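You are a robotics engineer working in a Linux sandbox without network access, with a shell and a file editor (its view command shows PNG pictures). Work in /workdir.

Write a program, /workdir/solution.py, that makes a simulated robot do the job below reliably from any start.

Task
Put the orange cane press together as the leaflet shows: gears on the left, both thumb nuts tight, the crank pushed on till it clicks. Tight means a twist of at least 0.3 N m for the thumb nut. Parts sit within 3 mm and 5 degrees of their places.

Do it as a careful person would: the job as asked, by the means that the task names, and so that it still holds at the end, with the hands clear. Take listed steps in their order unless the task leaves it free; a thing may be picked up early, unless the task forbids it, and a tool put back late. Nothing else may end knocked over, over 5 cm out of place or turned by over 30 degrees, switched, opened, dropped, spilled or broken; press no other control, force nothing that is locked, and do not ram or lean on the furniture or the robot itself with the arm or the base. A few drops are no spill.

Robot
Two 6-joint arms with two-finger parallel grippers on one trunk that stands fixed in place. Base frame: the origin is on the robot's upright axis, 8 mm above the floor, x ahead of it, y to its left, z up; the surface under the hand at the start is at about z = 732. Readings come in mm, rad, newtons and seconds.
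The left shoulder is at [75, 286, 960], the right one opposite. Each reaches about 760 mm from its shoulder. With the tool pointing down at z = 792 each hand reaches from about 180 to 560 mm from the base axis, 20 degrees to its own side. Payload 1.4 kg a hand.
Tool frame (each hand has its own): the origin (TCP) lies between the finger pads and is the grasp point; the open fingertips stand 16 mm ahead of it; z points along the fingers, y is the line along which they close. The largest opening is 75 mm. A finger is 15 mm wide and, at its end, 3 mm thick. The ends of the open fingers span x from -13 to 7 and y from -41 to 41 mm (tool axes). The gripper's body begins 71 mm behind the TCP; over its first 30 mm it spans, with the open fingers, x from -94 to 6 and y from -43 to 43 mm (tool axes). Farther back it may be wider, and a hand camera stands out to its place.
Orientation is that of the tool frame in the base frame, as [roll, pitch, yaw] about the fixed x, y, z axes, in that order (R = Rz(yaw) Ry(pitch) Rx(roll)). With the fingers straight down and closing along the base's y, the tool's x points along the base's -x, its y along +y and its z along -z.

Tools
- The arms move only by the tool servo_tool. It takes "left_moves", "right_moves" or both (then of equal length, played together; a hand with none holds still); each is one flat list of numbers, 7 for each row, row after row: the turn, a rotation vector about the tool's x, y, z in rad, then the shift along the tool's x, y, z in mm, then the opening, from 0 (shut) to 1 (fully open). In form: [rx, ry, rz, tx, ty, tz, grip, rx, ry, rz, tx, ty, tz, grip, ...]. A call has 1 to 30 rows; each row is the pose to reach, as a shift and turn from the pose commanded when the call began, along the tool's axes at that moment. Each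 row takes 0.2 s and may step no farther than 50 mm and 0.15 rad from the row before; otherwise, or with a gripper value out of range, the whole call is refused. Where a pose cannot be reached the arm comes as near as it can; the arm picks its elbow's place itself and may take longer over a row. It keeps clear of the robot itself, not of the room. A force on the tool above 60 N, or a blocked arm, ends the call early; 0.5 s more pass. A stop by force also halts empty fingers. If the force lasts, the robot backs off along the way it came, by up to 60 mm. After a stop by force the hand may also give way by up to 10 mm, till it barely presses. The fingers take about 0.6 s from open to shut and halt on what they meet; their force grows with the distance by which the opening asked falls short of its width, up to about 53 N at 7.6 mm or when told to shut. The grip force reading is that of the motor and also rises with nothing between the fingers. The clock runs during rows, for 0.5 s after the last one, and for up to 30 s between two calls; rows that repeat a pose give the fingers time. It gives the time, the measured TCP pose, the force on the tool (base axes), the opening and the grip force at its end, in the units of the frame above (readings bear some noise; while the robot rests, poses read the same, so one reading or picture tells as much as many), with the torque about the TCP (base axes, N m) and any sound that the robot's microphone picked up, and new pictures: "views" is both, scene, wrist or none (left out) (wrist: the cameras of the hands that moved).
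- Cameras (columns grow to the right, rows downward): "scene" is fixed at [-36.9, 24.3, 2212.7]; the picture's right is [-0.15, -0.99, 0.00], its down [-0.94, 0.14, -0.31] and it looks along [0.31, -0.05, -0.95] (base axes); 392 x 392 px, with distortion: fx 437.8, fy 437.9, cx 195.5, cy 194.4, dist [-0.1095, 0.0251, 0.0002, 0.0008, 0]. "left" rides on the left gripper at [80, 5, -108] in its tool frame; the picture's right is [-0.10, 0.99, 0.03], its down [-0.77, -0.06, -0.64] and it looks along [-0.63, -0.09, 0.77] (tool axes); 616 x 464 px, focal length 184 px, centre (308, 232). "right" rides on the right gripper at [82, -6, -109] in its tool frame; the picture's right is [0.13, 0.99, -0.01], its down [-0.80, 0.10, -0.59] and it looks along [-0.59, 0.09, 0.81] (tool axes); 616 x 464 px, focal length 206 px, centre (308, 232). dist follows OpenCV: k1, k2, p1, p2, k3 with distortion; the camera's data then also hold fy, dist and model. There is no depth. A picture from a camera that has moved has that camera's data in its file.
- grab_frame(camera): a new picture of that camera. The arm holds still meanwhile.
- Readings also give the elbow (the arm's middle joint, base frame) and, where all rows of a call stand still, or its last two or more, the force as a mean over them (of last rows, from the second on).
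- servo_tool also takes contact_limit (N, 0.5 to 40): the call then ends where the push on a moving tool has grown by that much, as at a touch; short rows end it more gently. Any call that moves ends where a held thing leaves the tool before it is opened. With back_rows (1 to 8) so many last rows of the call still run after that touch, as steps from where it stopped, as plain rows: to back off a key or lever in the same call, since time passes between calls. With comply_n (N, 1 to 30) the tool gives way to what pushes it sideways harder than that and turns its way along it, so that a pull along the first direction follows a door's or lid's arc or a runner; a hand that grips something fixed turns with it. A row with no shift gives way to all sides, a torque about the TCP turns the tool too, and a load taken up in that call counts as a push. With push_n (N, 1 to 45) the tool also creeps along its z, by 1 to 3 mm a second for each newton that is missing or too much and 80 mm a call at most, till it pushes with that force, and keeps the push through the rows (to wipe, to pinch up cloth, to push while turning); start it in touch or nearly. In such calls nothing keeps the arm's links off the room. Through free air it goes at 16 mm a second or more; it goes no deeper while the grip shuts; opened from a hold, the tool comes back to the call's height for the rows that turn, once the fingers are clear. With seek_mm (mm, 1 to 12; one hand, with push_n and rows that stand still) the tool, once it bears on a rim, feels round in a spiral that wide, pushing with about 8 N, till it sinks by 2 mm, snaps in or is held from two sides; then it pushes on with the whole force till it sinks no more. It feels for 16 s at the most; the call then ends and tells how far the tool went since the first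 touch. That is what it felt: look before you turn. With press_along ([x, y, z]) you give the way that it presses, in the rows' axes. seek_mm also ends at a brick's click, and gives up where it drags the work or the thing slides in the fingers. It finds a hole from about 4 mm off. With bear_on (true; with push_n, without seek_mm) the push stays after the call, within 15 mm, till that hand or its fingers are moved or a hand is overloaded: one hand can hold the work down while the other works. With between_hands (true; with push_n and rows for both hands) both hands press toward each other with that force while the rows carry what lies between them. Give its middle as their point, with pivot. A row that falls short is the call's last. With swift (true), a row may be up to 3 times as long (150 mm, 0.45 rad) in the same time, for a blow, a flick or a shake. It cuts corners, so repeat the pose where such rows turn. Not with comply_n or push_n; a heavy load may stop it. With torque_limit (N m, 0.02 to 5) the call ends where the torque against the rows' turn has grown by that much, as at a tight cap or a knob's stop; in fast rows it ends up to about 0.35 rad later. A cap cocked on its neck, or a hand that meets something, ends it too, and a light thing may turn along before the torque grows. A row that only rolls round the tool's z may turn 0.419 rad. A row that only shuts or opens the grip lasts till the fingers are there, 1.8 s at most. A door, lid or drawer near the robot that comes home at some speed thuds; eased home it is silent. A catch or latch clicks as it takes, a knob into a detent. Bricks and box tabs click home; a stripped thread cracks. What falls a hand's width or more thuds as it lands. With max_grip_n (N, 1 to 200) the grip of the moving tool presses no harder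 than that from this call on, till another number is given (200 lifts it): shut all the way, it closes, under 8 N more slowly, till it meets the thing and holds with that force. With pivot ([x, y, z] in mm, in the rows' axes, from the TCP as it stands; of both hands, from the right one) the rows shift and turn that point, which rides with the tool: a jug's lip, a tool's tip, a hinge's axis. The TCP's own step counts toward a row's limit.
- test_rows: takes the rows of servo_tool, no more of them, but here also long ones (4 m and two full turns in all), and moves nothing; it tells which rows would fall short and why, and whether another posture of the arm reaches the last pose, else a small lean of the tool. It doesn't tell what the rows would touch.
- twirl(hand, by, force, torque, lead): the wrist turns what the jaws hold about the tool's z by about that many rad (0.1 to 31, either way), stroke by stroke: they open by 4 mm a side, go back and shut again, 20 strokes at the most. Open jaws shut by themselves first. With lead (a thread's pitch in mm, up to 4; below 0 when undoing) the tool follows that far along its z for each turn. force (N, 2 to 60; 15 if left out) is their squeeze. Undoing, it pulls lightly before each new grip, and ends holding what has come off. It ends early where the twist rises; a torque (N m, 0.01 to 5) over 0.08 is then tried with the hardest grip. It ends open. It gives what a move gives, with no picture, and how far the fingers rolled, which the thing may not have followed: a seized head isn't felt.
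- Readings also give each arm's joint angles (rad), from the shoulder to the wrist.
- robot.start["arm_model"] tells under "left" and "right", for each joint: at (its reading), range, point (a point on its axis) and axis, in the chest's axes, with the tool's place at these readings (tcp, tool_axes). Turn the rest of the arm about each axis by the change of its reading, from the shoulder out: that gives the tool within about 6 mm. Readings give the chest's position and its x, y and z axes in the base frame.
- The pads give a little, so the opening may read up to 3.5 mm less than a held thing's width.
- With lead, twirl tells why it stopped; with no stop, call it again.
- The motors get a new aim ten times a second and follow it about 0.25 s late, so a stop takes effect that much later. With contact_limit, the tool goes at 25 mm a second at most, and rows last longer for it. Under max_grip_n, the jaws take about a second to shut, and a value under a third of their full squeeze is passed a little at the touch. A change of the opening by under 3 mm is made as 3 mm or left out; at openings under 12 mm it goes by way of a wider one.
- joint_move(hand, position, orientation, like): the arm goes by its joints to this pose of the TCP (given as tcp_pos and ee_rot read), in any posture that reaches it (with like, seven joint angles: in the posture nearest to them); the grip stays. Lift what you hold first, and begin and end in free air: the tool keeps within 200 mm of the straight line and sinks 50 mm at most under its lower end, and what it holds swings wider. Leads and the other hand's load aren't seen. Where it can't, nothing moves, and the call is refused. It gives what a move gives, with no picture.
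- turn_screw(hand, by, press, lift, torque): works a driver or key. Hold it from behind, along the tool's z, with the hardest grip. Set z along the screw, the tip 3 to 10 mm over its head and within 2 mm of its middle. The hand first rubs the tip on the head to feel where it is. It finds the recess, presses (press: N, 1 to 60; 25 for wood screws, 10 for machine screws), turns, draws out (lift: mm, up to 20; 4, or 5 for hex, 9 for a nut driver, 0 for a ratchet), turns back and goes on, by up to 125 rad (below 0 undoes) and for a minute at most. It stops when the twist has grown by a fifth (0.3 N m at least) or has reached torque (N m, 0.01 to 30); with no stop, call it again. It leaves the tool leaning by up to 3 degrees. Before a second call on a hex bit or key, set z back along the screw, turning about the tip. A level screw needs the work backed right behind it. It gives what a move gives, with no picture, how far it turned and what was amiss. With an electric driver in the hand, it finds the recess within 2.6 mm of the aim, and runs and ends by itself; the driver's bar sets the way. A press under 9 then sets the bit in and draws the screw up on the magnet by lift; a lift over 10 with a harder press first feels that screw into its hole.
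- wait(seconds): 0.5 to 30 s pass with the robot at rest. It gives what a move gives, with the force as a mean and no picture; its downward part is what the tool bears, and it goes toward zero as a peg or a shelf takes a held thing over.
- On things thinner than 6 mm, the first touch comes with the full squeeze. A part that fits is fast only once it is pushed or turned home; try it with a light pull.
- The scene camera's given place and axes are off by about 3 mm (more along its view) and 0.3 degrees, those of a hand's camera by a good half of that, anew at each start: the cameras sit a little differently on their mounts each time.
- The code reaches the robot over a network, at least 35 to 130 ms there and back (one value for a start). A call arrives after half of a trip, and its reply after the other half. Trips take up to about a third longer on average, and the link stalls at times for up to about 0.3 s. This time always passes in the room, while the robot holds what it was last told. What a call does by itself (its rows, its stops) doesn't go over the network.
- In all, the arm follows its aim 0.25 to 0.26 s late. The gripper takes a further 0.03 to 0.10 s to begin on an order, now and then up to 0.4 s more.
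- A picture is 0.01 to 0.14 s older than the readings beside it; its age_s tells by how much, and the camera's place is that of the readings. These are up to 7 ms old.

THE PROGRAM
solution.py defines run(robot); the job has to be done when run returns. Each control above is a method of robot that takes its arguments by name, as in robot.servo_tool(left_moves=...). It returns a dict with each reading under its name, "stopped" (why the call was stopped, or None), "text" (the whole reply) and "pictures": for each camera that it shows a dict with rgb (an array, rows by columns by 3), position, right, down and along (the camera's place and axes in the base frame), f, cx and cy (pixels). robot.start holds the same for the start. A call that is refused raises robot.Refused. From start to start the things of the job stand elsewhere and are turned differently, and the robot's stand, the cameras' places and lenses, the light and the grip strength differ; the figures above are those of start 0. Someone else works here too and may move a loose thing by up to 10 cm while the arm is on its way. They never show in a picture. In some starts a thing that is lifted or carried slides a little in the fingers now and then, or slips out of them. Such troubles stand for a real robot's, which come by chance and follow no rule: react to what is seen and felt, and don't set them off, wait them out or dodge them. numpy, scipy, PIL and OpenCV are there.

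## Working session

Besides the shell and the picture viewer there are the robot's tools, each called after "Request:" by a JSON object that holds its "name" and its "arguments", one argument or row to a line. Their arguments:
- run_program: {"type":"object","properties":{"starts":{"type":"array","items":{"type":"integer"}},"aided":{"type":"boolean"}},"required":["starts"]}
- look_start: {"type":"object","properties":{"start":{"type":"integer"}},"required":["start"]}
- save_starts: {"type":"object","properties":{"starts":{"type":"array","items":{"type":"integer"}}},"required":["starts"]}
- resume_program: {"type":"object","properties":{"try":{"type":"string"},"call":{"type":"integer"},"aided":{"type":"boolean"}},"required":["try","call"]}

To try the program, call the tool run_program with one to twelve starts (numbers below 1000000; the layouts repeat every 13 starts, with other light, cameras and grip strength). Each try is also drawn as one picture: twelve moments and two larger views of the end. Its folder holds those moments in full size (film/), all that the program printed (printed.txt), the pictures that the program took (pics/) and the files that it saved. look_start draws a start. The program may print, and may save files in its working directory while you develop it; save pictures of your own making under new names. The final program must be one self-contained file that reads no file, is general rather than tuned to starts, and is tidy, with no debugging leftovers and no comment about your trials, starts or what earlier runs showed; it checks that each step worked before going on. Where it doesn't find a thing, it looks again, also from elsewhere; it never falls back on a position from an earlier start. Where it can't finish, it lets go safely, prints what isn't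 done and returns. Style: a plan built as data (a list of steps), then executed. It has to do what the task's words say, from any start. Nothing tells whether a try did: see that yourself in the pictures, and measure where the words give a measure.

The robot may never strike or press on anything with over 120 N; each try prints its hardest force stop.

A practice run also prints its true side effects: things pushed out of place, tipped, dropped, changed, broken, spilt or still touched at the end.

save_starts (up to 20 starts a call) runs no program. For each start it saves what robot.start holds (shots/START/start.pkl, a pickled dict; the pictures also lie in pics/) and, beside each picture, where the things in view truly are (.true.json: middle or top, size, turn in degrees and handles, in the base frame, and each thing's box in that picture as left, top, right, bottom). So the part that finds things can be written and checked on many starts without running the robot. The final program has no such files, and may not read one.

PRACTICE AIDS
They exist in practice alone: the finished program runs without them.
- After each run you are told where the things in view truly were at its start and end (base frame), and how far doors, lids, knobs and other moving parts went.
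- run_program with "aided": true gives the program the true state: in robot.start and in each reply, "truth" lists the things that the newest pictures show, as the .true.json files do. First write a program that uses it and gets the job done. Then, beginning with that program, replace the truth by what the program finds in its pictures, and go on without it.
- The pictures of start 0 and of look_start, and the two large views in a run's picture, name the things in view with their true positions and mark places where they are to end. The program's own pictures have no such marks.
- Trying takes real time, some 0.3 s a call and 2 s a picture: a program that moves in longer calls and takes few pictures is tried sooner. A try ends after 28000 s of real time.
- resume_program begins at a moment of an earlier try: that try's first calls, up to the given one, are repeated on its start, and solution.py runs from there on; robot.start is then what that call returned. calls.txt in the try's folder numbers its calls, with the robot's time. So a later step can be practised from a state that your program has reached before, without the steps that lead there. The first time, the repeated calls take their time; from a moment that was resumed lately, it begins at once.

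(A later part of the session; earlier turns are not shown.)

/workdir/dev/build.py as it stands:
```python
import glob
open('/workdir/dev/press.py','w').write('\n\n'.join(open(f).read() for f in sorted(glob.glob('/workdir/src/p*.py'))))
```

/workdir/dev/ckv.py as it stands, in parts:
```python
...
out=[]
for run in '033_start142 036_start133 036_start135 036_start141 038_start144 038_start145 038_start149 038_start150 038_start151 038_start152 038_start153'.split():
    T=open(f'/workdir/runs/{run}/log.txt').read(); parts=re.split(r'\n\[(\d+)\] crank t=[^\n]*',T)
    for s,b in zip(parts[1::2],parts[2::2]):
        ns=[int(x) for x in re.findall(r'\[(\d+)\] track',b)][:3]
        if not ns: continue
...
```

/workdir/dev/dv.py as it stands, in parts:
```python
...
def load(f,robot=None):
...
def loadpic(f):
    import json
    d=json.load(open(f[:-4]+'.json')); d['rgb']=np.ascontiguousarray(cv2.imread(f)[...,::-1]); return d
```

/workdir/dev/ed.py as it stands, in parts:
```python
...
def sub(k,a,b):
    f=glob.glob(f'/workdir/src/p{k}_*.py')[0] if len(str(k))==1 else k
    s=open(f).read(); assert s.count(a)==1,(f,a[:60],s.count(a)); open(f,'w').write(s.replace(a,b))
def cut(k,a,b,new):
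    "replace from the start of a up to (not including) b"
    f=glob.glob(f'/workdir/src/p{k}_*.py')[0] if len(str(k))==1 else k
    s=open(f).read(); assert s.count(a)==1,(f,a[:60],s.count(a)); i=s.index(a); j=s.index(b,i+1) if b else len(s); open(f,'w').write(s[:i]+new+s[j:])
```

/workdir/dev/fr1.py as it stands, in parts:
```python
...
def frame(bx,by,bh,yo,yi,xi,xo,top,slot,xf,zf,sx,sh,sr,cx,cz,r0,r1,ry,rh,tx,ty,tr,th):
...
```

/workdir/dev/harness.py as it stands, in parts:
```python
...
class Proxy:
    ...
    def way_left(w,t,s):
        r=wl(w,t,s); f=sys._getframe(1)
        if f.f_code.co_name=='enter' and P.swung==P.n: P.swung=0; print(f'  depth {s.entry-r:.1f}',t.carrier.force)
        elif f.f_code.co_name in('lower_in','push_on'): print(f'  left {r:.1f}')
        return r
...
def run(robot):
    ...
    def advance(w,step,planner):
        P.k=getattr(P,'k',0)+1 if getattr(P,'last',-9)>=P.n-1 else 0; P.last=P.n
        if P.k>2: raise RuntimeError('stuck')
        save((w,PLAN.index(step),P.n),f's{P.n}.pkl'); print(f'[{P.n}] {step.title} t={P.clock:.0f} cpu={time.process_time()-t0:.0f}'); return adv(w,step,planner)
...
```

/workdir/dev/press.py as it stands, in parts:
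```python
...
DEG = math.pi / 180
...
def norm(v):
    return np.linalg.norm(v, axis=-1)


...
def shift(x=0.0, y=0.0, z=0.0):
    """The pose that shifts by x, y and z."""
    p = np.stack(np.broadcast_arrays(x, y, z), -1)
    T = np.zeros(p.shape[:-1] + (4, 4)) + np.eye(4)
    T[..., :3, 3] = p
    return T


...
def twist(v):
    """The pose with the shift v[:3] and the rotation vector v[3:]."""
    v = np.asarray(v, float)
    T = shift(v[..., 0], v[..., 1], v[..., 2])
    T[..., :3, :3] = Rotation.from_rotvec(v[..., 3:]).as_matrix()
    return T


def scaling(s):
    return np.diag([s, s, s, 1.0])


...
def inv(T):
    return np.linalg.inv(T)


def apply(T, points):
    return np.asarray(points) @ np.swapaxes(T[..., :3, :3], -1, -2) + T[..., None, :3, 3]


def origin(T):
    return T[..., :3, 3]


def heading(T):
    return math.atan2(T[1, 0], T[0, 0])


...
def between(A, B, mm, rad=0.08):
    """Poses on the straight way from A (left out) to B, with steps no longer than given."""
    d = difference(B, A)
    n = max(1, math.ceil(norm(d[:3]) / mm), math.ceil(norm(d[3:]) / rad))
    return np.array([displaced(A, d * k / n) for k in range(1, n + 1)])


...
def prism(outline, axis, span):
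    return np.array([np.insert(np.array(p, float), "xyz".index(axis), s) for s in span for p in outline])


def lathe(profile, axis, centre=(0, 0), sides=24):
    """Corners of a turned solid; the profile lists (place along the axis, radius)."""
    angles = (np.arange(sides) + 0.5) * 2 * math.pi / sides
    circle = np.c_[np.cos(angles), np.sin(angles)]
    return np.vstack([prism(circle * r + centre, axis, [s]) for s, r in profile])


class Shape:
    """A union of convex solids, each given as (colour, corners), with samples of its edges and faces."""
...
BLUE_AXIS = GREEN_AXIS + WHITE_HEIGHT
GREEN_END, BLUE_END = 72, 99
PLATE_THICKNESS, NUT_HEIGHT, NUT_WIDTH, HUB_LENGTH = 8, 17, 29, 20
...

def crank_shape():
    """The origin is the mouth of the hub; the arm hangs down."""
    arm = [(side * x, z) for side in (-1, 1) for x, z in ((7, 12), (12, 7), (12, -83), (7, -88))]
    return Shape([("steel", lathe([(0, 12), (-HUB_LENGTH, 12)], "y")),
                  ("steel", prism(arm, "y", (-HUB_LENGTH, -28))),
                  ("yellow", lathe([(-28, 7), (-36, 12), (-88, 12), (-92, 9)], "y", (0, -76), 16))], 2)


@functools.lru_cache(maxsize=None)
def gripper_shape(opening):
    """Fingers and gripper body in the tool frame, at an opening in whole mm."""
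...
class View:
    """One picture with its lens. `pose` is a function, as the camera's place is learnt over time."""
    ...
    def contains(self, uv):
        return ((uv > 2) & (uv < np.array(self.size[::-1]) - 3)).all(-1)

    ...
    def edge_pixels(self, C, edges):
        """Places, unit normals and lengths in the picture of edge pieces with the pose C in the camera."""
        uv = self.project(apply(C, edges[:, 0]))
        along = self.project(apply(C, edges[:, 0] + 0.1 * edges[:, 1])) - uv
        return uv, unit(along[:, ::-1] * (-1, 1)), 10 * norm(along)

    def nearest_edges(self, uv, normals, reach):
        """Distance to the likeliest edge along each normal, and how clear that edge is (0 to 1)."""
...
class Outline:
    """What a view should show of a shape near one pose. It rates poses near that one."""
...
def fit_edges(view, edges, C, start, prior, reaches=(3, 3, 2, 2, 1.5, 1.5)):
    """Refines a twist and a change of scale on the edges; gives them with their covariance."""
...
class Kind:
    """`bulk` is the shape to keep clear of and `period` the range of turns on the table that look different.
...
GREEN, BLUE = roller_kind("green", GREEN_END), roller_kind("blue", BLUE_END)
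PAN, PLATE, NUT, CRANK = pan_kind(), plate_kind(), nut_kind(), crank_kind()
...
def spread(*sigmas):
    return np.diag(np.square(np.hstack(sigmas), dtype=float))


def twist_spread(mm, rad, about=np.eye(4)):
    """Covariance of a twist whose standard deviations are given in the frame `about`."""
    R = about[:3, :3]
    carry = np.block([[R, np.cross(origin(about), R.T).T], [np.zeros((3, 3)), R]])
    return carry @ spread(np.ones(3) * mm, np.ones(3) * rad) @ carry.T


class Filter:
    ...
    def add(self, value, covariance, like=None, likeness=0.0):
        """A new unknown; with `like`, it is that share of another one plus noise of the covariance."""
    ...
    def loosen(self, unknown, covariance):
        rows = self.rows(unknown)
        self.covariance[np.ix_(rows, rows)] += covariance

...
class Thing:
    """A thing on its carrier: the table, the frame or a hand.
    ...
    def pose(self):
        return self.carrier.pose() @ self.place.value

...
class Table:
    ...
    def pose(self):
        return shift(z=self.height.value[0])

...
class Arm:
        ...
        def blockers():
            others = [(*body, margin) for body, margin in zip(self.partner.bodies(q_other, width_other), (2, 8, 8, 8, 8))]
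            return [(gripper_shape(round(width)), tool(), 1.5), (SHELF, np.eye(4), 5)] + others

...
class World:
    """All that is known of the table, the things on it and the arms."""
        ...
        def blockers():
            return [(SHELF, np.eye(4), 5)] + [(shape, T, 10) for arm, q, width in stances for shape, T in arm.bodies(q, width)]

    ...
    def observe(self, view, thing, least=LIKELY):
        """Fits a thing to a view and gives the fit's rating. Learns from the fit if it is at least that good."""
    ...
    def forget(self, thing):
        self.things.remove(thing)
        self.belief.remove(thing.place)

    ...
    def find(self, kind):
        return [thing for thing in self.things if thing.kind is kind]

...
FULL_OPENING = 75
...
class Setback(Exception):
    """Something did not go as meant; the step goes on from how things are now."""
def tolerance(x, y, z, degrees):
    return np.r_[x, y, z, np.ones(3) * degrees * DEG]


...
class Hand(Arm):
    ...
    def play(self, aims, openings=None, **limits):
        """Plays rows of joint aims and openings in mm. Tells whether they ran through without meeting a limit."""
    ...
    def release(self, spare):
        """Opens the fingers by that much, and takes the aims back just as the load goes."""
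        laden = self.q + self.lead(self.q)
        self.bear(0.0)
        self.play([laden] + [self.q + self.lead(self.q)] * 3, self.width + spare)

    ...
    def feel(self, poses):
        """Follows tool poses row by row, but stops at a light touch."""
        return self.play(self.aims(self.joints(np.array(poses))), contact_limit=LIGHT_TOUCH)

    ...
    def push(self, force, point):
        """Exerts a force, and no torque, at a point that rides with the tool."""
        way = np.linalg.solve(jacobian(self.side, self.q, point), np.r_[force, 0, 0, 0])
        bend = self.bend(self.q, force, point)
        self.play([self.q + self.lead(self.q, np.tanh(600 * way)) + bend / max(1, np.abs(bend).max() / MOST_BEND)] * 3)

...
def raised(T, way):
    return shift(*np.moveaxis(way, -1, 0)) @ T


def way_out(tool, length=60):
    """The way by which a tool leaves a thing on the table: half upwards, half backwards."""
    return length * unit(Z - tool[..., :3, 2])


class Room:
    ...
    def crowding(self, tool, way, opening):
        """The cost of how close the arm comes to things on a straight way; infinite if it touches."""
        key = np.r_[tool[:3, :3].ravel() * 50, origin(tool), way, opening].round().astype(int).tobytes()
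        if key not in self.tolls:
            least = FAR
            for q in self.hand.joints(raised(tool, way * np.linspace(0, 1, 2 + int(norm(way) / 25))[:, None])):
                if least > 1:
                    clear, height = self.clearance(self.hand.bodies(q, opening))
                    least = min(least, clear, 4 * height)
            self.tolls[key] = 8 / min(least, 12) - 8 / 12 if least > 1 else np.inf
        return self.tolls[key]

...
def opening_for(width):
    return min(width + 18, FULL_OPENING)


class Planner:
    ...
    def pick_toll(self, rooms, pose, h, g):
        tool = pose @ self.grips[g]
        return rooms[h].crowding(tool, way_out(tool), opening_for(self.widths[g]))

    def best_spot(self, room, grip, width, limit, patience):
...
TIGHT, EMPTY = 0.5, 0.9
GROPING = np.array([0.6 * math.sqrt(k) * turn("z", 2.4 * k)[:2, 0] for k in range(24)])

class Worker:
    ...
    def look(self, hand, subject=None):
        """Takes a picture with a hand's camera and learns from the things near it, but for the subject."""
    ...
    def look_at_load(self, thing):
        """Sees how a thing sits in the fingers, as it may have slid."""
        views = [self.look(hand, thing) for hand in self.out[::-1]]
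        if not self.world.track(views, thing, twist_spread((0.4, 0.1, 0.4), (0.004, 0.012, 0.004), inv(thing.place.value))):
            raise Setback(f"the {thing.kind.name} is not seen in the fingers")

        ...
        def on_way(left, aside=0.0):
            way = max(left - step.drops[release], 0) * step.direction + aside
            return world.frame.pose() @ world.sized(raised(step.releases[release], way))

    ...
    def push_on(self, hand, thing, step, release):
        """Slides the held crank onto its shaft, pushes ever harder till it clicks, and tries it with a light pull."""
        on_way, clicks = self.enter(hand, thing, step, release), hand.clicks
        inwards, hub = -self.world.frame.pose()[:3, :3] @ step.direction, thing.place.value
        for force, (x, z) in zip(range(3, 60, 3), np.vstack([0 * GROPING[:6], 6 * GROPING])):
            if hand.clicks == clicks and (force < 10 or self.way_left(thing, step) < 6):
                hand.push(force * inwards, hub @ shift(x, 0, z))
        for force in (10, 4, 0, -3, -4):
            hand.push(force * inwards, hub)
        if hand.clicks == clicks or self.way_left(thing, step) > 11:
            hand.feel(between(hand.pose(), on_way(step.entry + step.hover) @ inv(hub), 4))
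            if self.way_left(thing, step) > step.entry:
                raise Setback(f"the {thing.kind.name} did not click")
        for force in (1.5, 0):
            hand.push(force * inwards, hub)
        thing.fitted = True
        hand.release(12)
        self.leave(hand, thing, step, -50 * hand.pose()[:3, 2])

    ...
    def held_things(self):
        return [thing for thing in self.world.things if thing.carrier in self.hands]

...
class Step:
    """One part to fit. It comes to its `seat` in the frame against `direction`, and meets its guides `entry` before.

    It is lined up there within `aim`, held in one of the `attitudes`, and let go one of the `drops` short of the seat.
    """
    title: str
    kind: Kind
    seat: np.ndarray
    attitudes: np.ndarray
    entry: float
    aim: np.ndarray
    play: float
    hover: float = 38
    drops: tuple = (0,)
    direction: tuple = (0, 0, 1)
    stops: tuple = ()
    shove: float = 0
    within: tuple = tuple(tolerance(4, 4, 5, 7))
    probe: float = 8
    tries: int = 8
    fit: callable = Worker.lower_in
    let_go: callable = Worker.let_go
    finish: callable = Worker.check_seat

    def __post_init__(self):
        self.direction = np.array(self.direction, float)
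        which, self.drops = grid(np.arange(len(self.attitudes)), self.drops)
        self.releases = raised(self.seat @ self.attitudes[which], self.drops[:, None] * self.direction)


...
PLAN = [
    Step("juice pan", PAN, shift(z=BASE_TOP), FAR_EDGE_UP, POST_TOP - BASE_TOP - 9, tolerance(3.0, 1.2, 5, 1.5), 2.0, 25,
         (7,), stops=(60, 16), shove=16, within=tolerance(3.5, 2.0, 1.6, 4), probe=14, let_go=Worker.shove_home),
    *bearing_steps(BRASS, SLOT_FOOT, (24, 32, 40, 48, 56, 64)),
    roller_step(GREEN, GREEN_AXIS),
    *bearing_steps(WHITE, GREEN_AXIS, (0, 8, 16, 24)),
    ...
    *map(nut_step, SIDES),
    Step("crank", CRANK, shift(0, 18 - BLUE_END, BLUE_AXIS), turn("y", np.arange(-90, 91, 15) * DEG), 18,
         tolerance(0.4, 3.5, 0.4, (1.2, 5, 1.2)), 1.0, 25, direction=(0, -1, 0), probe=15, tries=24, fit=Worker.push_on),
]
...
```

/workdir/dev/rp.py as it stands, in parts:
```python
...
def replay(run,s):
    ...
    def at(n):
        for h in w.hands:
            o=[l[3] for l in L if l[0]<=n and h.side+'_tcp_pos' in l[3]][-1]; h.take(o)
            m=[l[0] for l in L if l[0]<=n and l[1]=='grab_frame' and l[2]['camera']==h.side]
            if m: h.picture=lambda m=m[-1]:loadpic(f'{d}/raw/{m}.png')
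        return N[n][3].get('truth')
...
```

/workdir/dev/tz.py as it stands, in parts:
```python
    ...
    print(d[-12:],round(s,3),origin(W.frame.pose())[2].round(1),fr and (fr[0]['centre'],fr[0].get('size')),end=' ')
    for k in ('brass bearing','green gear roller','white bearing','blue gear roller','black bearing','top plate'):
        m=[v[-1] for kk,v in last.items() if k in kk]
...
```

View /workdir/pics/m.png

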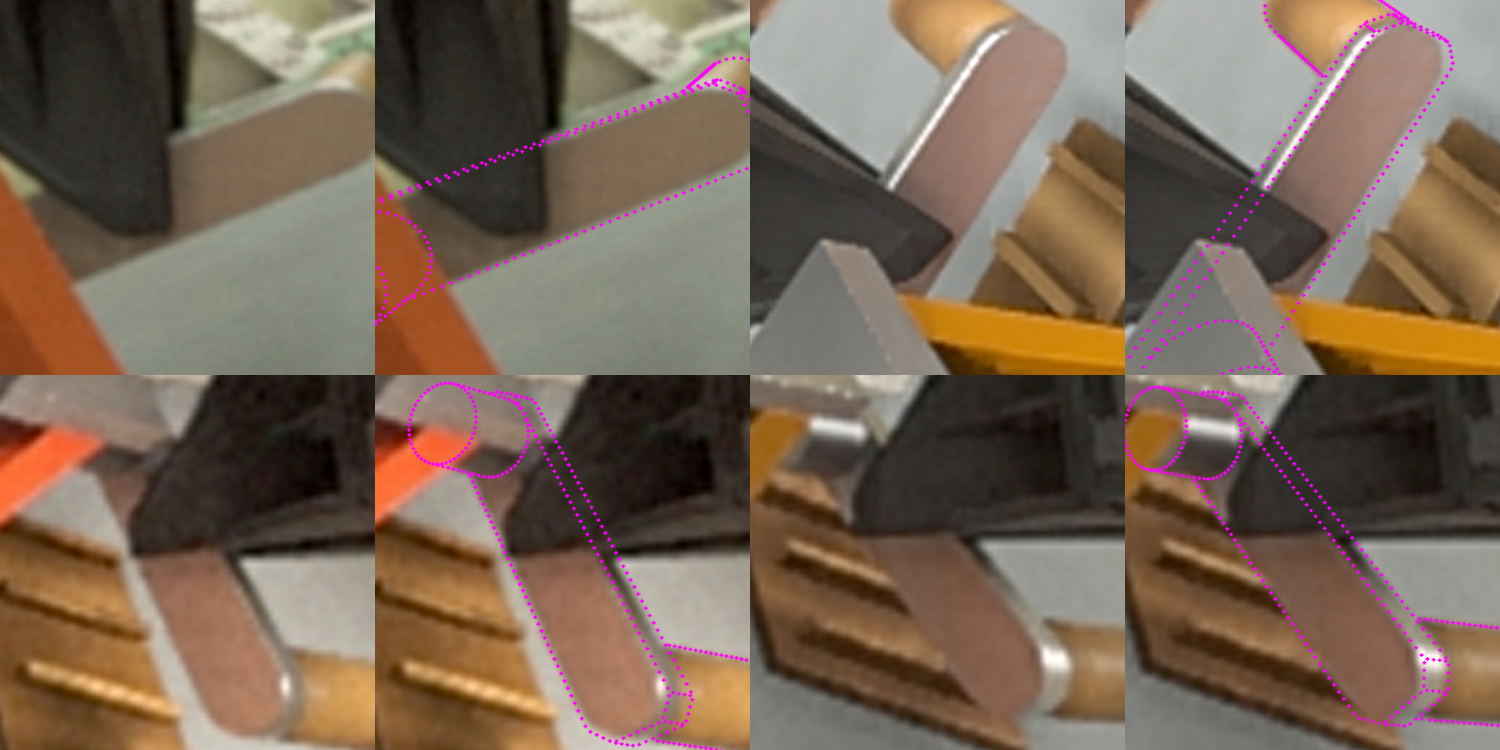

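```bash
cd /workdir/dev && cat > ckv3.py <<'E'
from rp import *
import re
out=pickle.load(open('ckv.pkl','rb'))
for run in '033_start142 036_start133 036_start135 036_start141 038_start144 038_start145 038_start149 038_start150 038_start151 038_start152 038_start153'.split():
    T=open(f'/workdir/runs/{run}/log.txt').read(); parts=re.split(r'\n\[(\d+)\] crank t=[^\n]*',T)
    for s,b in zip(parts[1::2],parts[2::2]):
        for n in [int(x) for x in re.findall(r'\[(\d+)\] (?:confirm|tried)',b)][:1]:
            w,st,at,N=replay(run,s); W=w.world; t=W.find(CRANK)[0]; at(n); h=[h for h in w.hands if h.side==N[n][2]['camera']][0]
            v=w.look(h,t); w.belief.loosen(t.place,twist_spread(3,.08)); r=W.observe(v,t)
            if r>.55:
                I=inv(v.pose()); out.append((f'/workdir/runs/{run}/raw/{n}.png',I@t.pose(),W.scale,[(b,I@Tb,m) for b,Tb,m in W.blockers(v,t)],None))
pickle.dump(out,open('ckv3.pkl','wb')); print(len(out))
E
python3 ckv3.py; cat > ckf.py <<'E'
from rp import *
D=[[View(loadpic(p),lambda:np.eye(4),[],None),C,s,bl,o] for p,C,s,bl,o in pickle.load(open('ckv3.pkl','rb'))]
P=dict(w=11.,r=8.,e=87.,t=11.,throw=76.,hr=12.,r0=7.,c0=36.,c1=88.,r1=9.,end=92.,hub=12.,hl=20.,th=28.)
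def make(w,r,e,t,throw,hr,r0,c0,c1,r1,end,hub,hl,th):
    a=np.linspace(0,math.pi/2,4); x,z=w-r+r*np.cos(a),r*np.sin(a)-r
    arm=[(s*xx,zz) for s in(-1,1) for xx,z_ in zip(x,z) for zz in (t+z_,-e-z_)]
    return Shape([("steel", lathe([(0, hub), (-hl, hub)], "y")),("steel", prism(arm, "y", (-hl, -th))),("yellow", lathe([(-th, r0), (-c0, hr), (-c1, hr), (-end, r1)], "y", (0, -throw)))], 2)
def cost(P,keep=False):
    sh=make(**P); tot=[]
    for d in D:
        v,C,s,bl,o=d; E=Outline(v,sh,C@scaling(s),bl,900).edges*np.array([s]*2+[1]*3)[:,None]
        if len(E)<20: continue
        ch,_=fit_edges(v,E,C,np.zeros(7),spread([3]*3,[.05]*3,1e-4),(2,1.5,1.5)); C2=C@twist(ch[:6])
        if keep: d[1]=C2
        uv,n,l=v.edge_pixels(C2,E); off,cl=v.nearest_edges(uv,n,2); wt=l*E[:,4,2]*v.contains(uv)
        tot.append((wt*cl/(1+off**2/.5)).sum()/wt.sum())
    return np.mean(tot)
print(cost(P,True),cost(P,True))
for sweep,h in enumerate((.8,.6,.4,.4)):
    for k in P:
        hh=h*(2 if k in('r','c0','c1','r1','r0') else 1 if k not in('hr','w','th') else .6)
        c=[cost({**P,k:P[k]+d*hh},d==0) for d in(0,-1,1)]; cur=c[1]-2*c[0]+c[2]
        P[k]+=hh*(np.clip((c[1]-c[2])/2/cur,-1,1) if cur<0 else np.sign(c[2]-c[1]))
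    print(round(c[0],4),{k:round(float(v),1) for k,v in P.items()},flush=True)
E
timeout 560 python3 ckf.py
```

```text
47
0.6551000965476518 0.6576659350986901
0.6844 {'w': 11.2, 'r': 8.4, 'e': 87.2, 't': 11.1, 'throw': 76.0, 'hr': 11.9, 'r0': 8.2, 'c0': 36.3, 'c1': 88.3, 'r1': 10.0, 'end': 91.3, 'hub': 11.9, 'hl': 20.2, 'th': 27.9}
0.6879 {'w': 11.3, 'r': 8.4, 'e': 87.3, 't': 11.7, 'throw': 76.1, 'hr': 11.8, 'r0': 8.2, 'c0': 36.5, 'c1': 88.0, 'r1': 10.1, 'end': 91.1, 'hub': 11.9, 'hl': 20.3, 'th': 27.9}
0.6882 {'w': 11.4, 'r': 8.5, 'e': 87.4, 't': 11.9, 'throw': 76.1, 'hr': 11.8, 'r0': 8.2, 'c0': 36.5, 'c1': 88.1, 'r1': 10.3, 'end': 90.9, 'hub': 11.9, 'hl': 20.3, 'th': 27.9}
0.689 {'w': 11.4, 'r': 8.7, 'e': 87.5, 't': 12.3, 'throw': 76.2, 'hr': 11.8, 'r0': 8.2, 'c0': 36.5, 'c1': 87.8, 'r1': 10.4, 'end': 90.6, 'hub': 11.9, 'hl': 20.3, 'th': 27.9}
```

```bash
cd /workdir/dev && cat > e1.py <<'E'
from ed import *
cut(2,'def crank_shape','@functools.lru_cache(maxsize=None)\ndef gripper_shape','''def crank_shape():
    """The origin is the mouth of the hub; the arm hangs down."""
    arm = [(side * x, end) for side in (-1, 1) for x, z in ((11.4, 3.3), (10.2, 7.7), (7, 10.8), (2.7, 12)) for end in (z, -75.5 - z)]
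    return Shape([("steel", lathe([(0, 12), (-HUB_LENGTH, 12)], "y")),
                  ("steel", prism(arm, "y", (-HUB_LENGTH, -28))),
                  ("yellow", lathe([(-28, 8.2), (-36.5, 11.8), (-88, 11.8), (-91, 10.2)], "y", (0, -76)))], 2)


''')
E
cat ed.py; python3 e1.py; python3 build.py; grep -n "def crank_shape" -A10 ../src/p2*.py
cat > ck2.py <<'E'
from rp import *
import re
SH=Kind('shaft',Shape([("steel",lathe([(-97.5,6),(-71,6)],'y'))],1.5))
for run in (sys.argv[1:] or '033_start142 036_start133 036_start135 036_start141 038_start144 038_start145 038_start149 038_start150 038_start151 038_start152 038_start153'.split()):
    T=open(f'/workdir/runs/{run}/log.txt').read(); b=T[:T.index('push 3')]; s=int(re.findall(r'\[(\d+)\] crank t=',b)[-1]); ns=[int(x) for x in re.findall(r'\[(\d+)\] track',b) if int(x)>s]
    last=int(re.findall(r'-(\d+)\] settle',b)[-1]); print(run,end=' ')
    for use in (0,1):
      w,st,at,N=replay(run,s); W=w.world; t=w.held_things()[0]; h=t.carrier
      if use:
        W.forget(W.find(BLUE)[0]); sh=Thing(SH,W.frame,w.belief.add(shift(z=BLUE_AXIS*W.scale),twist_spread((1,2,1),.002))); W.things.append(sh)
      for n in sorted(set(ns[:3]+ns[-2:])):
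        at(n); w.out=[h]+[h.partner]*(N[n-1][1]=='grab_frame' and n-1>s); V=[]; tr=World.track
        W.track=lambda views,*a:(V.extend(views),tr(W,views,*a))[1]
        w.look_at_load(t)
        if use: rs=[W.observe(v,sh) for v in V]
      at(last); e=origin(inv(sh.pose() if use else W.frame.pose()@shift(z=BLUE_AXIS*W.scale))@t.pose()); print(e[[0,2]].round(1),end=' ')
      if use: print(np.round(rs,2),origin(sh.place.value)-[0,0,BLUE_AXIS*W.scale])
E
timeout 570 python3 ck2.py
```

```text
import glob
def sub(k,a,b):
    f=glob.glob(f'/workdir/src/p{k}_*.py')[0] if len(str(k))==1 else k
    s=open(f).read(); assert s.count(a)==1,(f,a[:60],s.count(a)); open(f,'w').write(s.replace(a,b))
def cut(k,a,b,new):
    "replace from the start of a up to (not including) b"
    f=glob.glob(f'/workdir/src/p{k}_*.py')[0] if len(str(k))==1 else k
    s=open(f).read(); assert s.count(a)==1,(f,a[:60],s.count(a)); i=s.index(a); j=s.index(b,i+1) if b else len(s); open(f,'w').write(s[:i]+new+s[j:])
181:def crank_shape():
182-    """The origin is the mouth of the hub; the arm hangs down."""
183-    arm = [(side * x, end) for side in (-1, 1) for x, z in ((11.4, 3.3), (10.2, 7.7), (7, 10.8), (2.7, 12)) for end in (z, -75.5 - z)]
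184-    return Shape([("steel", lathe([(0, 12), (-HUB_LENGTH, 12)], "y")),
185-                  ("steel", prism(arm, "y", (-HUB_LENGTH, -28))),
186-                  ("yellow", lathe([(-28, 8.2), (-36.5, 11.8), (-88, 11.8), (-91, 10.2)], "y", (0, -76)))], 2)
187-
188-
189-@functools.lru_cache(maxsize=None)
190-def gripper_shape(opening):
191-    """Fingers and gripper body in the tool frame, at an opening in whole mm."""
033_start142 [2.1 2.4] [1.6 2.3] [-1.    0.63] [0.44 1.02 0.17]
036_start133 [2.2 1.8] [1.5 0.2] [0.64 0.62] [0.69 0.43 1.41]
036_start135 [2.9 2.9] [2.5 2.5] [-1.    0.58] [0.43 1.44 0.48]
036_start141 [1.4 3.4] [0.2 3. ] [-1.    0.46] [ 1.2  -2.25  0.35]
038_start144 [1. 1.] [0.5 0.3] [-1.    0.75] [0.42 1.09 0.54]
038_start145 [1.6 3.3] [0.8 2.2] [-1.    0.58] [0.83 0.89 0.99]
038_start149 [-3.2  1.3] [-3.8  0.1] [-1.    0.59] [0.55 1.12 1.06]
038_start150 [0.4 1.2] [1.8 2.5] [-1.    0.34] [-1.34 -0.6  -1.11]
038_start151 [2.4 1.4] [1.9 1.1] [-1.    0.35] [ 0.51 -0.6   0.24]
038_start152 [0.9 1.3] [0.6 0.4] [-1.    0.45] [0.24 0.42 0.83]
038_start153 [-0.6  0.7] [-1.  -0.2] [-1.    0.45] [0.42 0.41 0.86]
```

```bash
cd /workdir/dev && python3 - <<'E'
s=open('ck2.py').read()
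s=s.replace("at(last); e=origin(inv(sh.pose() if use else W.frame.pose()@shift(z=BLUE_AXIS*W.scale))@t.pose()); print(e[[0,2]].round(1),end=' ')",
"""B=inv(sh.pose() if use else W.frame.pose()@shift(z=BLUE_AXIS*W.scale)); at(last); e0=origin(B@t.pose()); at(last+1); e1=origin(B@t.pose()); e=e0+(e1-e0)*(-97*W.scale-e0[1])/(e1-e0)[1]
      k=int(re.findall(r'\\[(\\d+)\\] !! heard: snap',T)[0]); print(e[[0,2]].round(1),end=' ')
      if not use:
        for m in (last+1,k+6,k+7): at(m); print('(',*origin(B@t.pose()).round(1),')',end=' ')""")
open('ck2.py','w').write(s)
E
timeout 570 python3 ck2.py
```

```text
033_start142 [0.1 2.6] ( -2.9 -87.4 2.9 ) ( -0.1 -83.0 2.2 ) ( 0.3 -84.1 2.4 ) [-0.7  2.5] [-1.    0.63] [0.44 1.02 0.17]
036_start133 [1.  1.8] ( -1.3 -81.1 1.8 ) ( -0.2 -79.7 1.8 ) ( -0.0 -81.0 2.0 ) [0.2 0.2] [0.64 0.62] [0.69 0.43 1.41]
036_start135 [0.9 3. ] ( -2.0 -90.3 3.2 ) ( 1.9 -83.9 2.5 ) ( 2.1 -84.9 2.8 ) [0.1 2.6] [-1.    0.58] [0.43 1.44 0.48]
036_start141 [-0.   3.6] ( -2.2 -86.2 3.9 ) ( 0.2 -79.0 3.9 ) ( 0.5 -80.1 3.8 ) [-0.9  3.1] [-1.    0.46] [ 1.2  -2.25  0.35]
038_start144 [0.2 1.1] ( -0.5 -82.2 1.2 ) ( 0.9 -77.7 1.0 ) ( 1.1 -79.5 1.1 ) [-0.3  0.4] [-1.    0.75] [0.42 1.09 0.54]
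038_start145 [-0.1  3.3] ( -2.7 -89.4 3.3 ) ( -1.9 -83.5 3.1 ) ( -1.5 -84.7 3.2 ) [-1.2  2.3] [-1.    0.58] [0.83 0.89 0.99]
038_start149 [-0.4  1.2] ( 2.7 -91.9 1.2 ) ( -1.2 -82.2 1.5 ) ( -1.1 -82.8 1.4 ) [-0.5  0. ] [-1.    0.59] [0.55 1.12 1.06]
038_start150 [-0.8  1.3] ( -2.7 -77.6 1.4 ) ( -0.9 -75.3 1.8 ) ( -0.7 -76.2 1.9 ) [0.7 2.6] [-1.    0.34] [-1.34 -0.6  -1.11]
038_start151 [-0.3  1.6] ( -4.2 -84.1 2.0 ) ( -0.5 -79.6 1.5 ) ( 0.2 -80.8 1.8 ) [-0.6  1.3] [-1.    0.35] [ 0.51 -0.6   0.24]
038_start152 [-0.6  1.4] ( -3.0 -82.8 1.5 ) ( -1.4 -78.3 1.7 ) ( -1.5 -79.6 1.8 ) [-0.9  0.5] [-1.    0.45] [0.24 0.42 0.83]
038_start153 [-0.5  0.8] ( -0.4 -80.7 0.9 ) ( 0.4 -76.8 1.6 ) ( 0.4 -77.6 1.6 ) [-0.9 -0.2] [-1.    0.45] [0.42 0.41 0.86]
```

```bash
cd /workdir/dev && cat > fin.py <<'E'
"final offsets of the parts by truth, in the frame's axes, against the mean of the bearings"
from dv import *
for d in sorted(x for a in sys.argv[1:] for x in glob.glob(f'/workdir/runs/{a}*')):
    try: L,A=pickle.load(open(d+'/L.pkl','rb'))
    except: continue
    last={}
    for l in L:
        g={}
        for x in l[3].get('truth') or (): g.setdefault(x['name'],[]).append(x)
        for k,v in g.items():
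            if len(v)>=len(last.get(k,())): last[k]=v
    if 'top plate' not in last or last['top plate'][0]['centre'][2]<850: continue
    B=np.array([x['centre'] for k in last if 'bearing' in k for x in last[k]]); c=B.mean(0); u=np.linalg.svd((B-c)[:,:2])[2][0]; u*=np.sign(u[1]); R=np.array([[u[1],-u[0]],u]); yaw=math.atan2(-u[0],u[1])/DEG
    s=last['blue gear roller'][0]['size'][2]/187.5
    f=lambda k,o=0:' '.join(str((R@(x['centre']-c)[:2]-(0,o*s)).round(1)) for x in last[k])
    p=last['juice pan'][0]
    print(d[-12:],'pan',f('juice pan'),round((p['yaw']-yaw+45)%90-45),p['tilt'],'green',f('green gear roller',7.75),'blue',f('blue gear roller',-6),'plate',f('top plate'),'nuts',(R@(np.mean([x['centre'] for x in last['thumb nut']],0)-c)[:2]).round(1))
E
python3 fin.py 033 036 037 038; ./lg 038_start150 | sed -n 2,50p | cut -c1-140
```

```text
033_start142 pan [-0.8  2.1] 1 0 green [0.9 0.3] blue [-1.2 -2.8] plate [-0.6 -0.9] nuts [-0.2  0.2]
036_start133 pan [1.2 0.8] -1 3 green [ 0.5 -1.7] blue [-0.3 -3.3] plate [-0.8 -0.1] nuts [-0.3  0.4]
036_start135 pan [ 2.5 -0.9] 0 3 green [0.7 0.1] blue [ 0.3 -2.6] plate [-0.5  0.2] nuts [0.  0.2]
036_start141 pan [-0.7 -0.2] -1 0 green [ 0.  -2.2] blue [-0.4 -0.2] plate [0.4 0.6] nuts [-0.1  0.2]
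038_start144 pan [ 1.4 -1.8] -1 0 green [-0. -0.] blue [-0. -3.] plate [-0.5 -0.6] nuts [-0.  -0.2]
038_start145 pan [2.2 0.1] 1 0 green [ 0.3 -0. ] blue [ 0.2 -3.1] plate [0.1 0.8] nuts [-0.3 -0.2]
038_start147 pan [-0.6 -2. ] -2 0 green [ 0.2 -1.2] blue [0.4 1.6] plate [0.3 0. ] nuts [-130.6   36.8]
038_start149 pan [ 2.2 -0.6] 1 0 green [ 0.3 -0.1] blue [-0.3 -3.1] plate [-0.7 -0.7] nuts [0. 0.]
038_start150 pan [-1.5  2.4] 1 0 green [1.2 0.4] blue [ 0.2 -2.9] plate [0.6 1.5] nuts [-0.4  0.5]
038_start151 pan [-0.2 -1.8] 1 0 green [-0.2  0.6] blue [-0.1 -3. ] plate [0.8 1.2] nuts [-0.2  0.2]
038_start152 pan [1.7 0.2] -1 0 green [ 0.1 -0.2] blue [ 0.1 -2.8] plate [-1.4 -0.6] nuts [0.2 0.3]
038_start153 pan [1.2 0.2] 2 0 green [ 0.9 -1. ] blue [ 0.2 -3.1] plate [ 0.1 -0.7] nuts [-0.3 -0.1]
[29] juice pan t=54 cpu=15
 [29-29] best_grip left at [383 94 735] tilt 15
 [31] confirm 0.65 frame 0.72 moved [-0.4 -0.1 -0.1 -0.2 0.2 -0.6] true [400.7 -166.7 734]
 [32-33] settle 0.2 [0.4 0.1 0 -0.3 -0.4 -0.1] F[1 0 0]
 [33-34] settle 0.4 [-0.7 0.3 0.5 -0.2 -0.1 0] F[1 0 0]
 [34-35] grip 0 -> 2.5
[36] juice pan t=86 cpu=19
 [37] track 59 60 fr 72 moved [4.4 0.9 -1.7 -0.5 -1.7 -0.2] true [396.2 -168.3 735.9] tilt 0.9/1
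 [38-38] weigh 1.44 +-0.56 F[0 1 -1]
 [41] track 33 54 60 52 67 51 fr 76 72 moved [-3.3 5 2.3 0.6 -1 0.4] true [400.4 -166.7 734.8] tilt 25.2/25
 [44] track 61 52 65 56 fr 72 70 moved [-0.7 0.2 0.8 0.4 1.4 0.4] true [400.7 -166 734.4] tilt 22.6/23
 [44-45] settle 0.7 [0.1 -0.5 -2.4 0.7 1.1 -0.3] F[1 -1 -2]
 [47] track 63 57 64 57 fr 72 73 moved [0.3 0.2 -0.2 0.3 0 0.2] true [401.4 -165.7 734.4] tilt 23.8/24
 [47-47] settle 0.8 [0.8 0.5 -3.5 1.2 1.1 0.1] F[1 -1 -2]
 depth 16.3 [-0.5 1.7 -1.7]
 [48-49] feel True off [-3.8 2 -2.2 0.3 0.6 -0.2] F[2 1 -1]
 left 57.4
 [51] track 61 52 61 51 fr 74 60 moved [0 -0.2 0 -0.5 0 -0.1] true [401.5 -166.4 734] tilt 23.9/25
 [51-56] settle 0.8 [-0.3 0.4 -1.8 -0.8 0.4 -0.4] F[0 -2 -1]
 [56-57] feel True off [-3.6 2.4 -4.6 0.3 0.7 -0.3] F[0 2 -1]
 left 10.8
 [59] track 68 50 68 52 fr 75 74 moved [0.2 0 -0.4 -0.8 0 -0.3] true [401.5 -166.5 734] tilt 24.1/25
 [59-64] settle 1.2 [-0.2 0.8 -1.7 -0.9 0.3 -0.9] F[0 -2 -2]
 [64-65] feel True off [-3.5 -1 -0.1 0.1 0 -0.3] F[-1 4 0]
 left 6.8
 [65-67] settle 0.9 [-1 -0.4 0.8 0 0.1 -0.2] F[0 -2 0]
 [68-72] settle 1.1 [1.4 -0.2 2.1 -0.4 -0.6 0] F[1 0 0]
 [72-74] settle 0.9 [0.1 0.7 -1.8 -0.5 -0.6 -0.3] F[1 0 0]
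 [74-77] settle 1.0 [-0.1 0.1 -0.4 -0.5 -1.5 -0.3] F[1 0 -1]
[79] juice pan t=148 cpu=23
 [82] tried 0.65 frame 0.78 moved [-0.6 1.3 -0.8 0.2 0.8 1.6] true [401.3 -166.3 735.6]
 [82-82] locate 0.65
 [79-82] check_seat off [-0.6 1.3 -0.8 0.2 0.8 1.6] truth [401.0, -165.0, 757.0] -93.0 0
[82] left brass bearing t=158 cpu=25
 [82-82] best_grip left at [305 -178 734] tilt 40
 [84] confirm 0.71 frame 0.70 moved [-0.1 0.2 0 0 0 -0.4] true [402.5 -167.5 734.4]
 [85-85] settle 0.6 [-0.8 -0.9 2.3 -0.1 -0.2 0] F[-2 2 1]
 [85-87] settle 0.3 [-0.2 0.6 -0.4 0.3 -0.3 0] F[0 0 1]
 [87-88] grip 0 -> 23.1
[89] left brass bearing t=172 cpu=26
 [90] track 71 71 fr 71 moved [-1.8 0.7 0.7 0.6 0.5 0.1] true [401.9 -168.1 732.9] tilt 1.3/0
 [91-91] weigh 1.06 +-0.42 F[-1 3 0]
 [94] track 71 74 71 74 fr 70 76 moved [0.5 0 0.1 -0.1 -0.1 0.1] true [401.4 -166.8 733.5] tilt 0.7/2
 [97] track 67 72 67 72 fr 72 75 moved [0.1 0 0.2 0 -0.1 0] true [401.4 -166.9 733.7] tilt 0.1/1
 [97-102] settle 0.6 [0.3 0.3 -0.9 -0.3 -0.2 0.2] F[0 -1 -1]
 depth 8.7 [0.1 0 0.1]
 [103-104] feel True off [-1.6 1 -4.5 0.4 0.2 0.1] F[0 -1 0]
 left 50.9
[106] left brass bearing t=199 cpu=29
```

```bash
cd /workdir/dev && cat > ck3.py <<'E'
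from rp import *
import re
for run in (sys.argv[1:] or '033_start142 036_start133 036_start135 036_start141 038_start144 038_start145 038_start149 038_start150 038_start151 038_start152 038_start153'.split()):
    T=open(f'/workdir/runs/{run}/log.txt').read(); b=T[:T.index('push 3')]; s=int(re.findall(r'\[(\d+)\] crank t=',b)[-1])
    w,st,at,N=replay(run,s); W=w.world; t=w.held_things()[0]; h=t.carrier; B=inv(W.frame.pose())
    ps=re.findall(r'-(\d+)\] push (\d+)',T)[-8:]; ys=[]
    for m,f in ps: at(int(m)); ys.append(origin(B@t.pose())[1])
    def ty(lo,hi,name):
        v=[x['centre'] for n in range(lo,hi) if n in N for x in N[n][3].get('truth') or () if x['name']==name]; return (B[:3,:3]@np.array(v).T)[1]
    nuts=ty(s,s+30,'thumb nut'); c=(nuts.max()+nuts.min())/2; bl=ty(s,int(ps[0][0]),'blue gear roller')-c; e=int(ps[-1][0])
    print(run,np.round(ys-ys[3],1),'blue before %.1f max %.1f end %.1f'%tuple(np.r_[bl[0],bl.max(),ty(e,9999,'blue gear roller')[-1]-c]/W.scale),'green %.1f'%((ty(e,9999,'green gear roller')[-1]-c)/W.scale),'white',(np.unique(ty(e,9999,'white bearing'))-c)/W.scale,'crank %.1f'%((ty(e,9999,'press crank')[-1]-c)/W.scale))
E
python3 ck3.py
```

```text
033_start142 [ 3.8  4.8  2.5  0.  -3.6 -8.1 -4.1 -5.2] blue before -5.8 max -3.9 end -8.8 green 8.1 white [-58.81  58.15  59.06] crank -128.5
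036_start133 [11.2  5.1  2.4  0.  -4.9 -9.3 -4.1 -5.4] blue before -4.6 max -4.6 end -9.7 green 5.7 white [-58.98  58.07] crank -129.8
036_start135 [ 8.3  5.3  3.   0.  -6.9 -9.1 -4.  -5. ] blue before -4.7 max -3.7 end -8.6 green 8.0 white [-58.88  58.23  58.25] crank -128.5
036_start141 [ 5.3  4.8  2.7  0.  -4.  -6.3 -1.5 -2.6] blue before -9.6 max -4.5 end -6.4 green 5.5 white [-59.3   59.25  59.38] crank -127.0
038_start144 [11.7  5.9  2.8  0.  -4.6 -9.1 -4.4 -6.3] blue before -3.8 max -3.7 end -8.9 green 7.9 white [-58.31 -58.25  58.24] crank -128.6
038_start145 [11.8  5.4  2.8  0.  -5.1 -9.2 -4.4 -5.7] blue before -4.7 max -3.9 end -8.6 green 8.1 white [-58.48  58.88] crank -127.8
038_start149 [ 14.1   6.8   2.9   0.   -9.8 -10.9  -3.9  -4.5] blue before -4.9 max -4.2 end -9.0 green 7.5 white [-58.13  58.01  58.67] crank -128.6
038_start150 [ 9.   4.5  2.1  0.  -6.7 -8.5 -4.1 -5. ] blue before -4.4 max -4.4 end -9.8 green 7.5 white [-59.72 -59.64  58.24  58.33] crank -130.1
038_start151 [ 8.   4.6  2.1  0.  -4.8 -8.2 -4.1 -5.3] blue before -6.1 max -4.0 end -9.1 green 8.3 white [-58.21 -58.2   58.42] crank -127.8
038_start152 [11.3  6.2  3.1  0.  -6.6 -9.9 -4.2 -5.6] blue before -5.1 max -5.1 end -9.3 green 7.2 white [-59.87  58.82] crank -130.0
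038_start153 [11.5  5.3  2.5  0.  -6.2 -9.5 -4.1 -4.9] blue before -3.9 max -3.7 end -9.1 green 6.8 white [-58.25  58.14] crank -128.8
```

```bash
cd /workdir/dev && cat > e1.py <<'E'
from ed import *
sub(8,'''        return rooms[h].crowding(tool, way_out(tool), opening_for(self.widths[g]))
''','''        toll = rooms[h].crowding(tool, way_out(tool), opening_for(self.widths[g]))
        return toll if np.isinf(toll) else toll + rooms[h].crowding(raised(tool, way_out(tool)), 0 * Z, FULL_OPENING)
''')
sub(8,"2 + int(norm(way) / 25))[:, None])):","1 + math.ceil(norm(way) / 25))[:, None])):")
cut(9,'''        for force in (10, 4, 0, -3, -4):''','''        thing.fitted = True
        hand.release(12)''','''        innermost, pulled = left_after(10, 4, 0), left_after(-3, -4)
        if hand.clicks == clicks or pulled > 11:
            hand.feel(between(hand.pose(), on_way(step.entry + step.hover) @ inv(hub), 4))
            if self.way_left(thing, step) > step.entry:
                raise Setback(f"the {thing.kind.name} did not click")
        for force in np.arange(1.2, 6, 0.2):
            if left_after(force, 0) < innermost + 0.6 * ROLLER_PLAY:
                break
''')
sub(9,'''        """Slides the held crank onto its shaft, pushes ever harder till it clicks, and tries it with a light pull."""
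''','''        """Slides the held crank onto its shaft and pushes ever harder till it clicks.

        A light pull tries it; then light pushes bring the roller back to the middle of its play.
        """
        def left_after(*forces):
            for force in forces:
                hand.push(force * inwards, hub)
            return self.way_left(thing, step)

''')
sub(2,"GREEN_END, BLUE_END = 72, 99","GREEN_END, BLUE_END, ROLLER_PLAY = 72, 99, 5")
sub(9,"shift(0, 18 - BLUE_END, BLUE_AXIS)","shift(0, 18 - BLUE_END, BLUE_AXIS + 2)")
sub(9,"probe=15, tries=24","probe=15, tries=36")
sub(9,"for k in range(24)])","for k in range(36)])")
sub(9,"tries: int = 8","tries: int = 12")
sub('/workdir/dev/harness.py',"if P.k>2: raise","if P.k>30: raise")
E
python3 e1.py; python3 build.py
cat > cfg.py <<'E'
STEPS=[0]
def pre(w,P):
    def rep(tag):
        P.grab_frame(camera='scene'); W=w.world; x=[x for x in P.truth if 'pan' in x['name']]; f=[x for x in P.truth if 'cane' in x['name'] or 'frame' in x['name']]
        if x: print('   PAN',tag,apply(inv(W.frame.pose()),[x[0]['centre']])[0].round(1),round((x[0]['yaw']-heading(W.frame.pose())/DEG+45)%90-45,1),x[0]['tilt'])
    for name in('settle','release','glide'):
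        def mk(name,f):
            def g(h,*a,**k):
                r=f(h,*a,**k)
                if sys._getframe(1).f_code.co_name=='shove_home': rep(name+' tip '+str(apply(inv(w.world.frame.pose())@h.pose(),[[0,0,16]])[0].round(1)))
                return r
            return g
        setattr(Hand,name,mk(name,getattr(Hand,name)))
    PLAN[0].within=tolerance(3.5,1.0,1.6,4)
E
```

```text
(no output)
```

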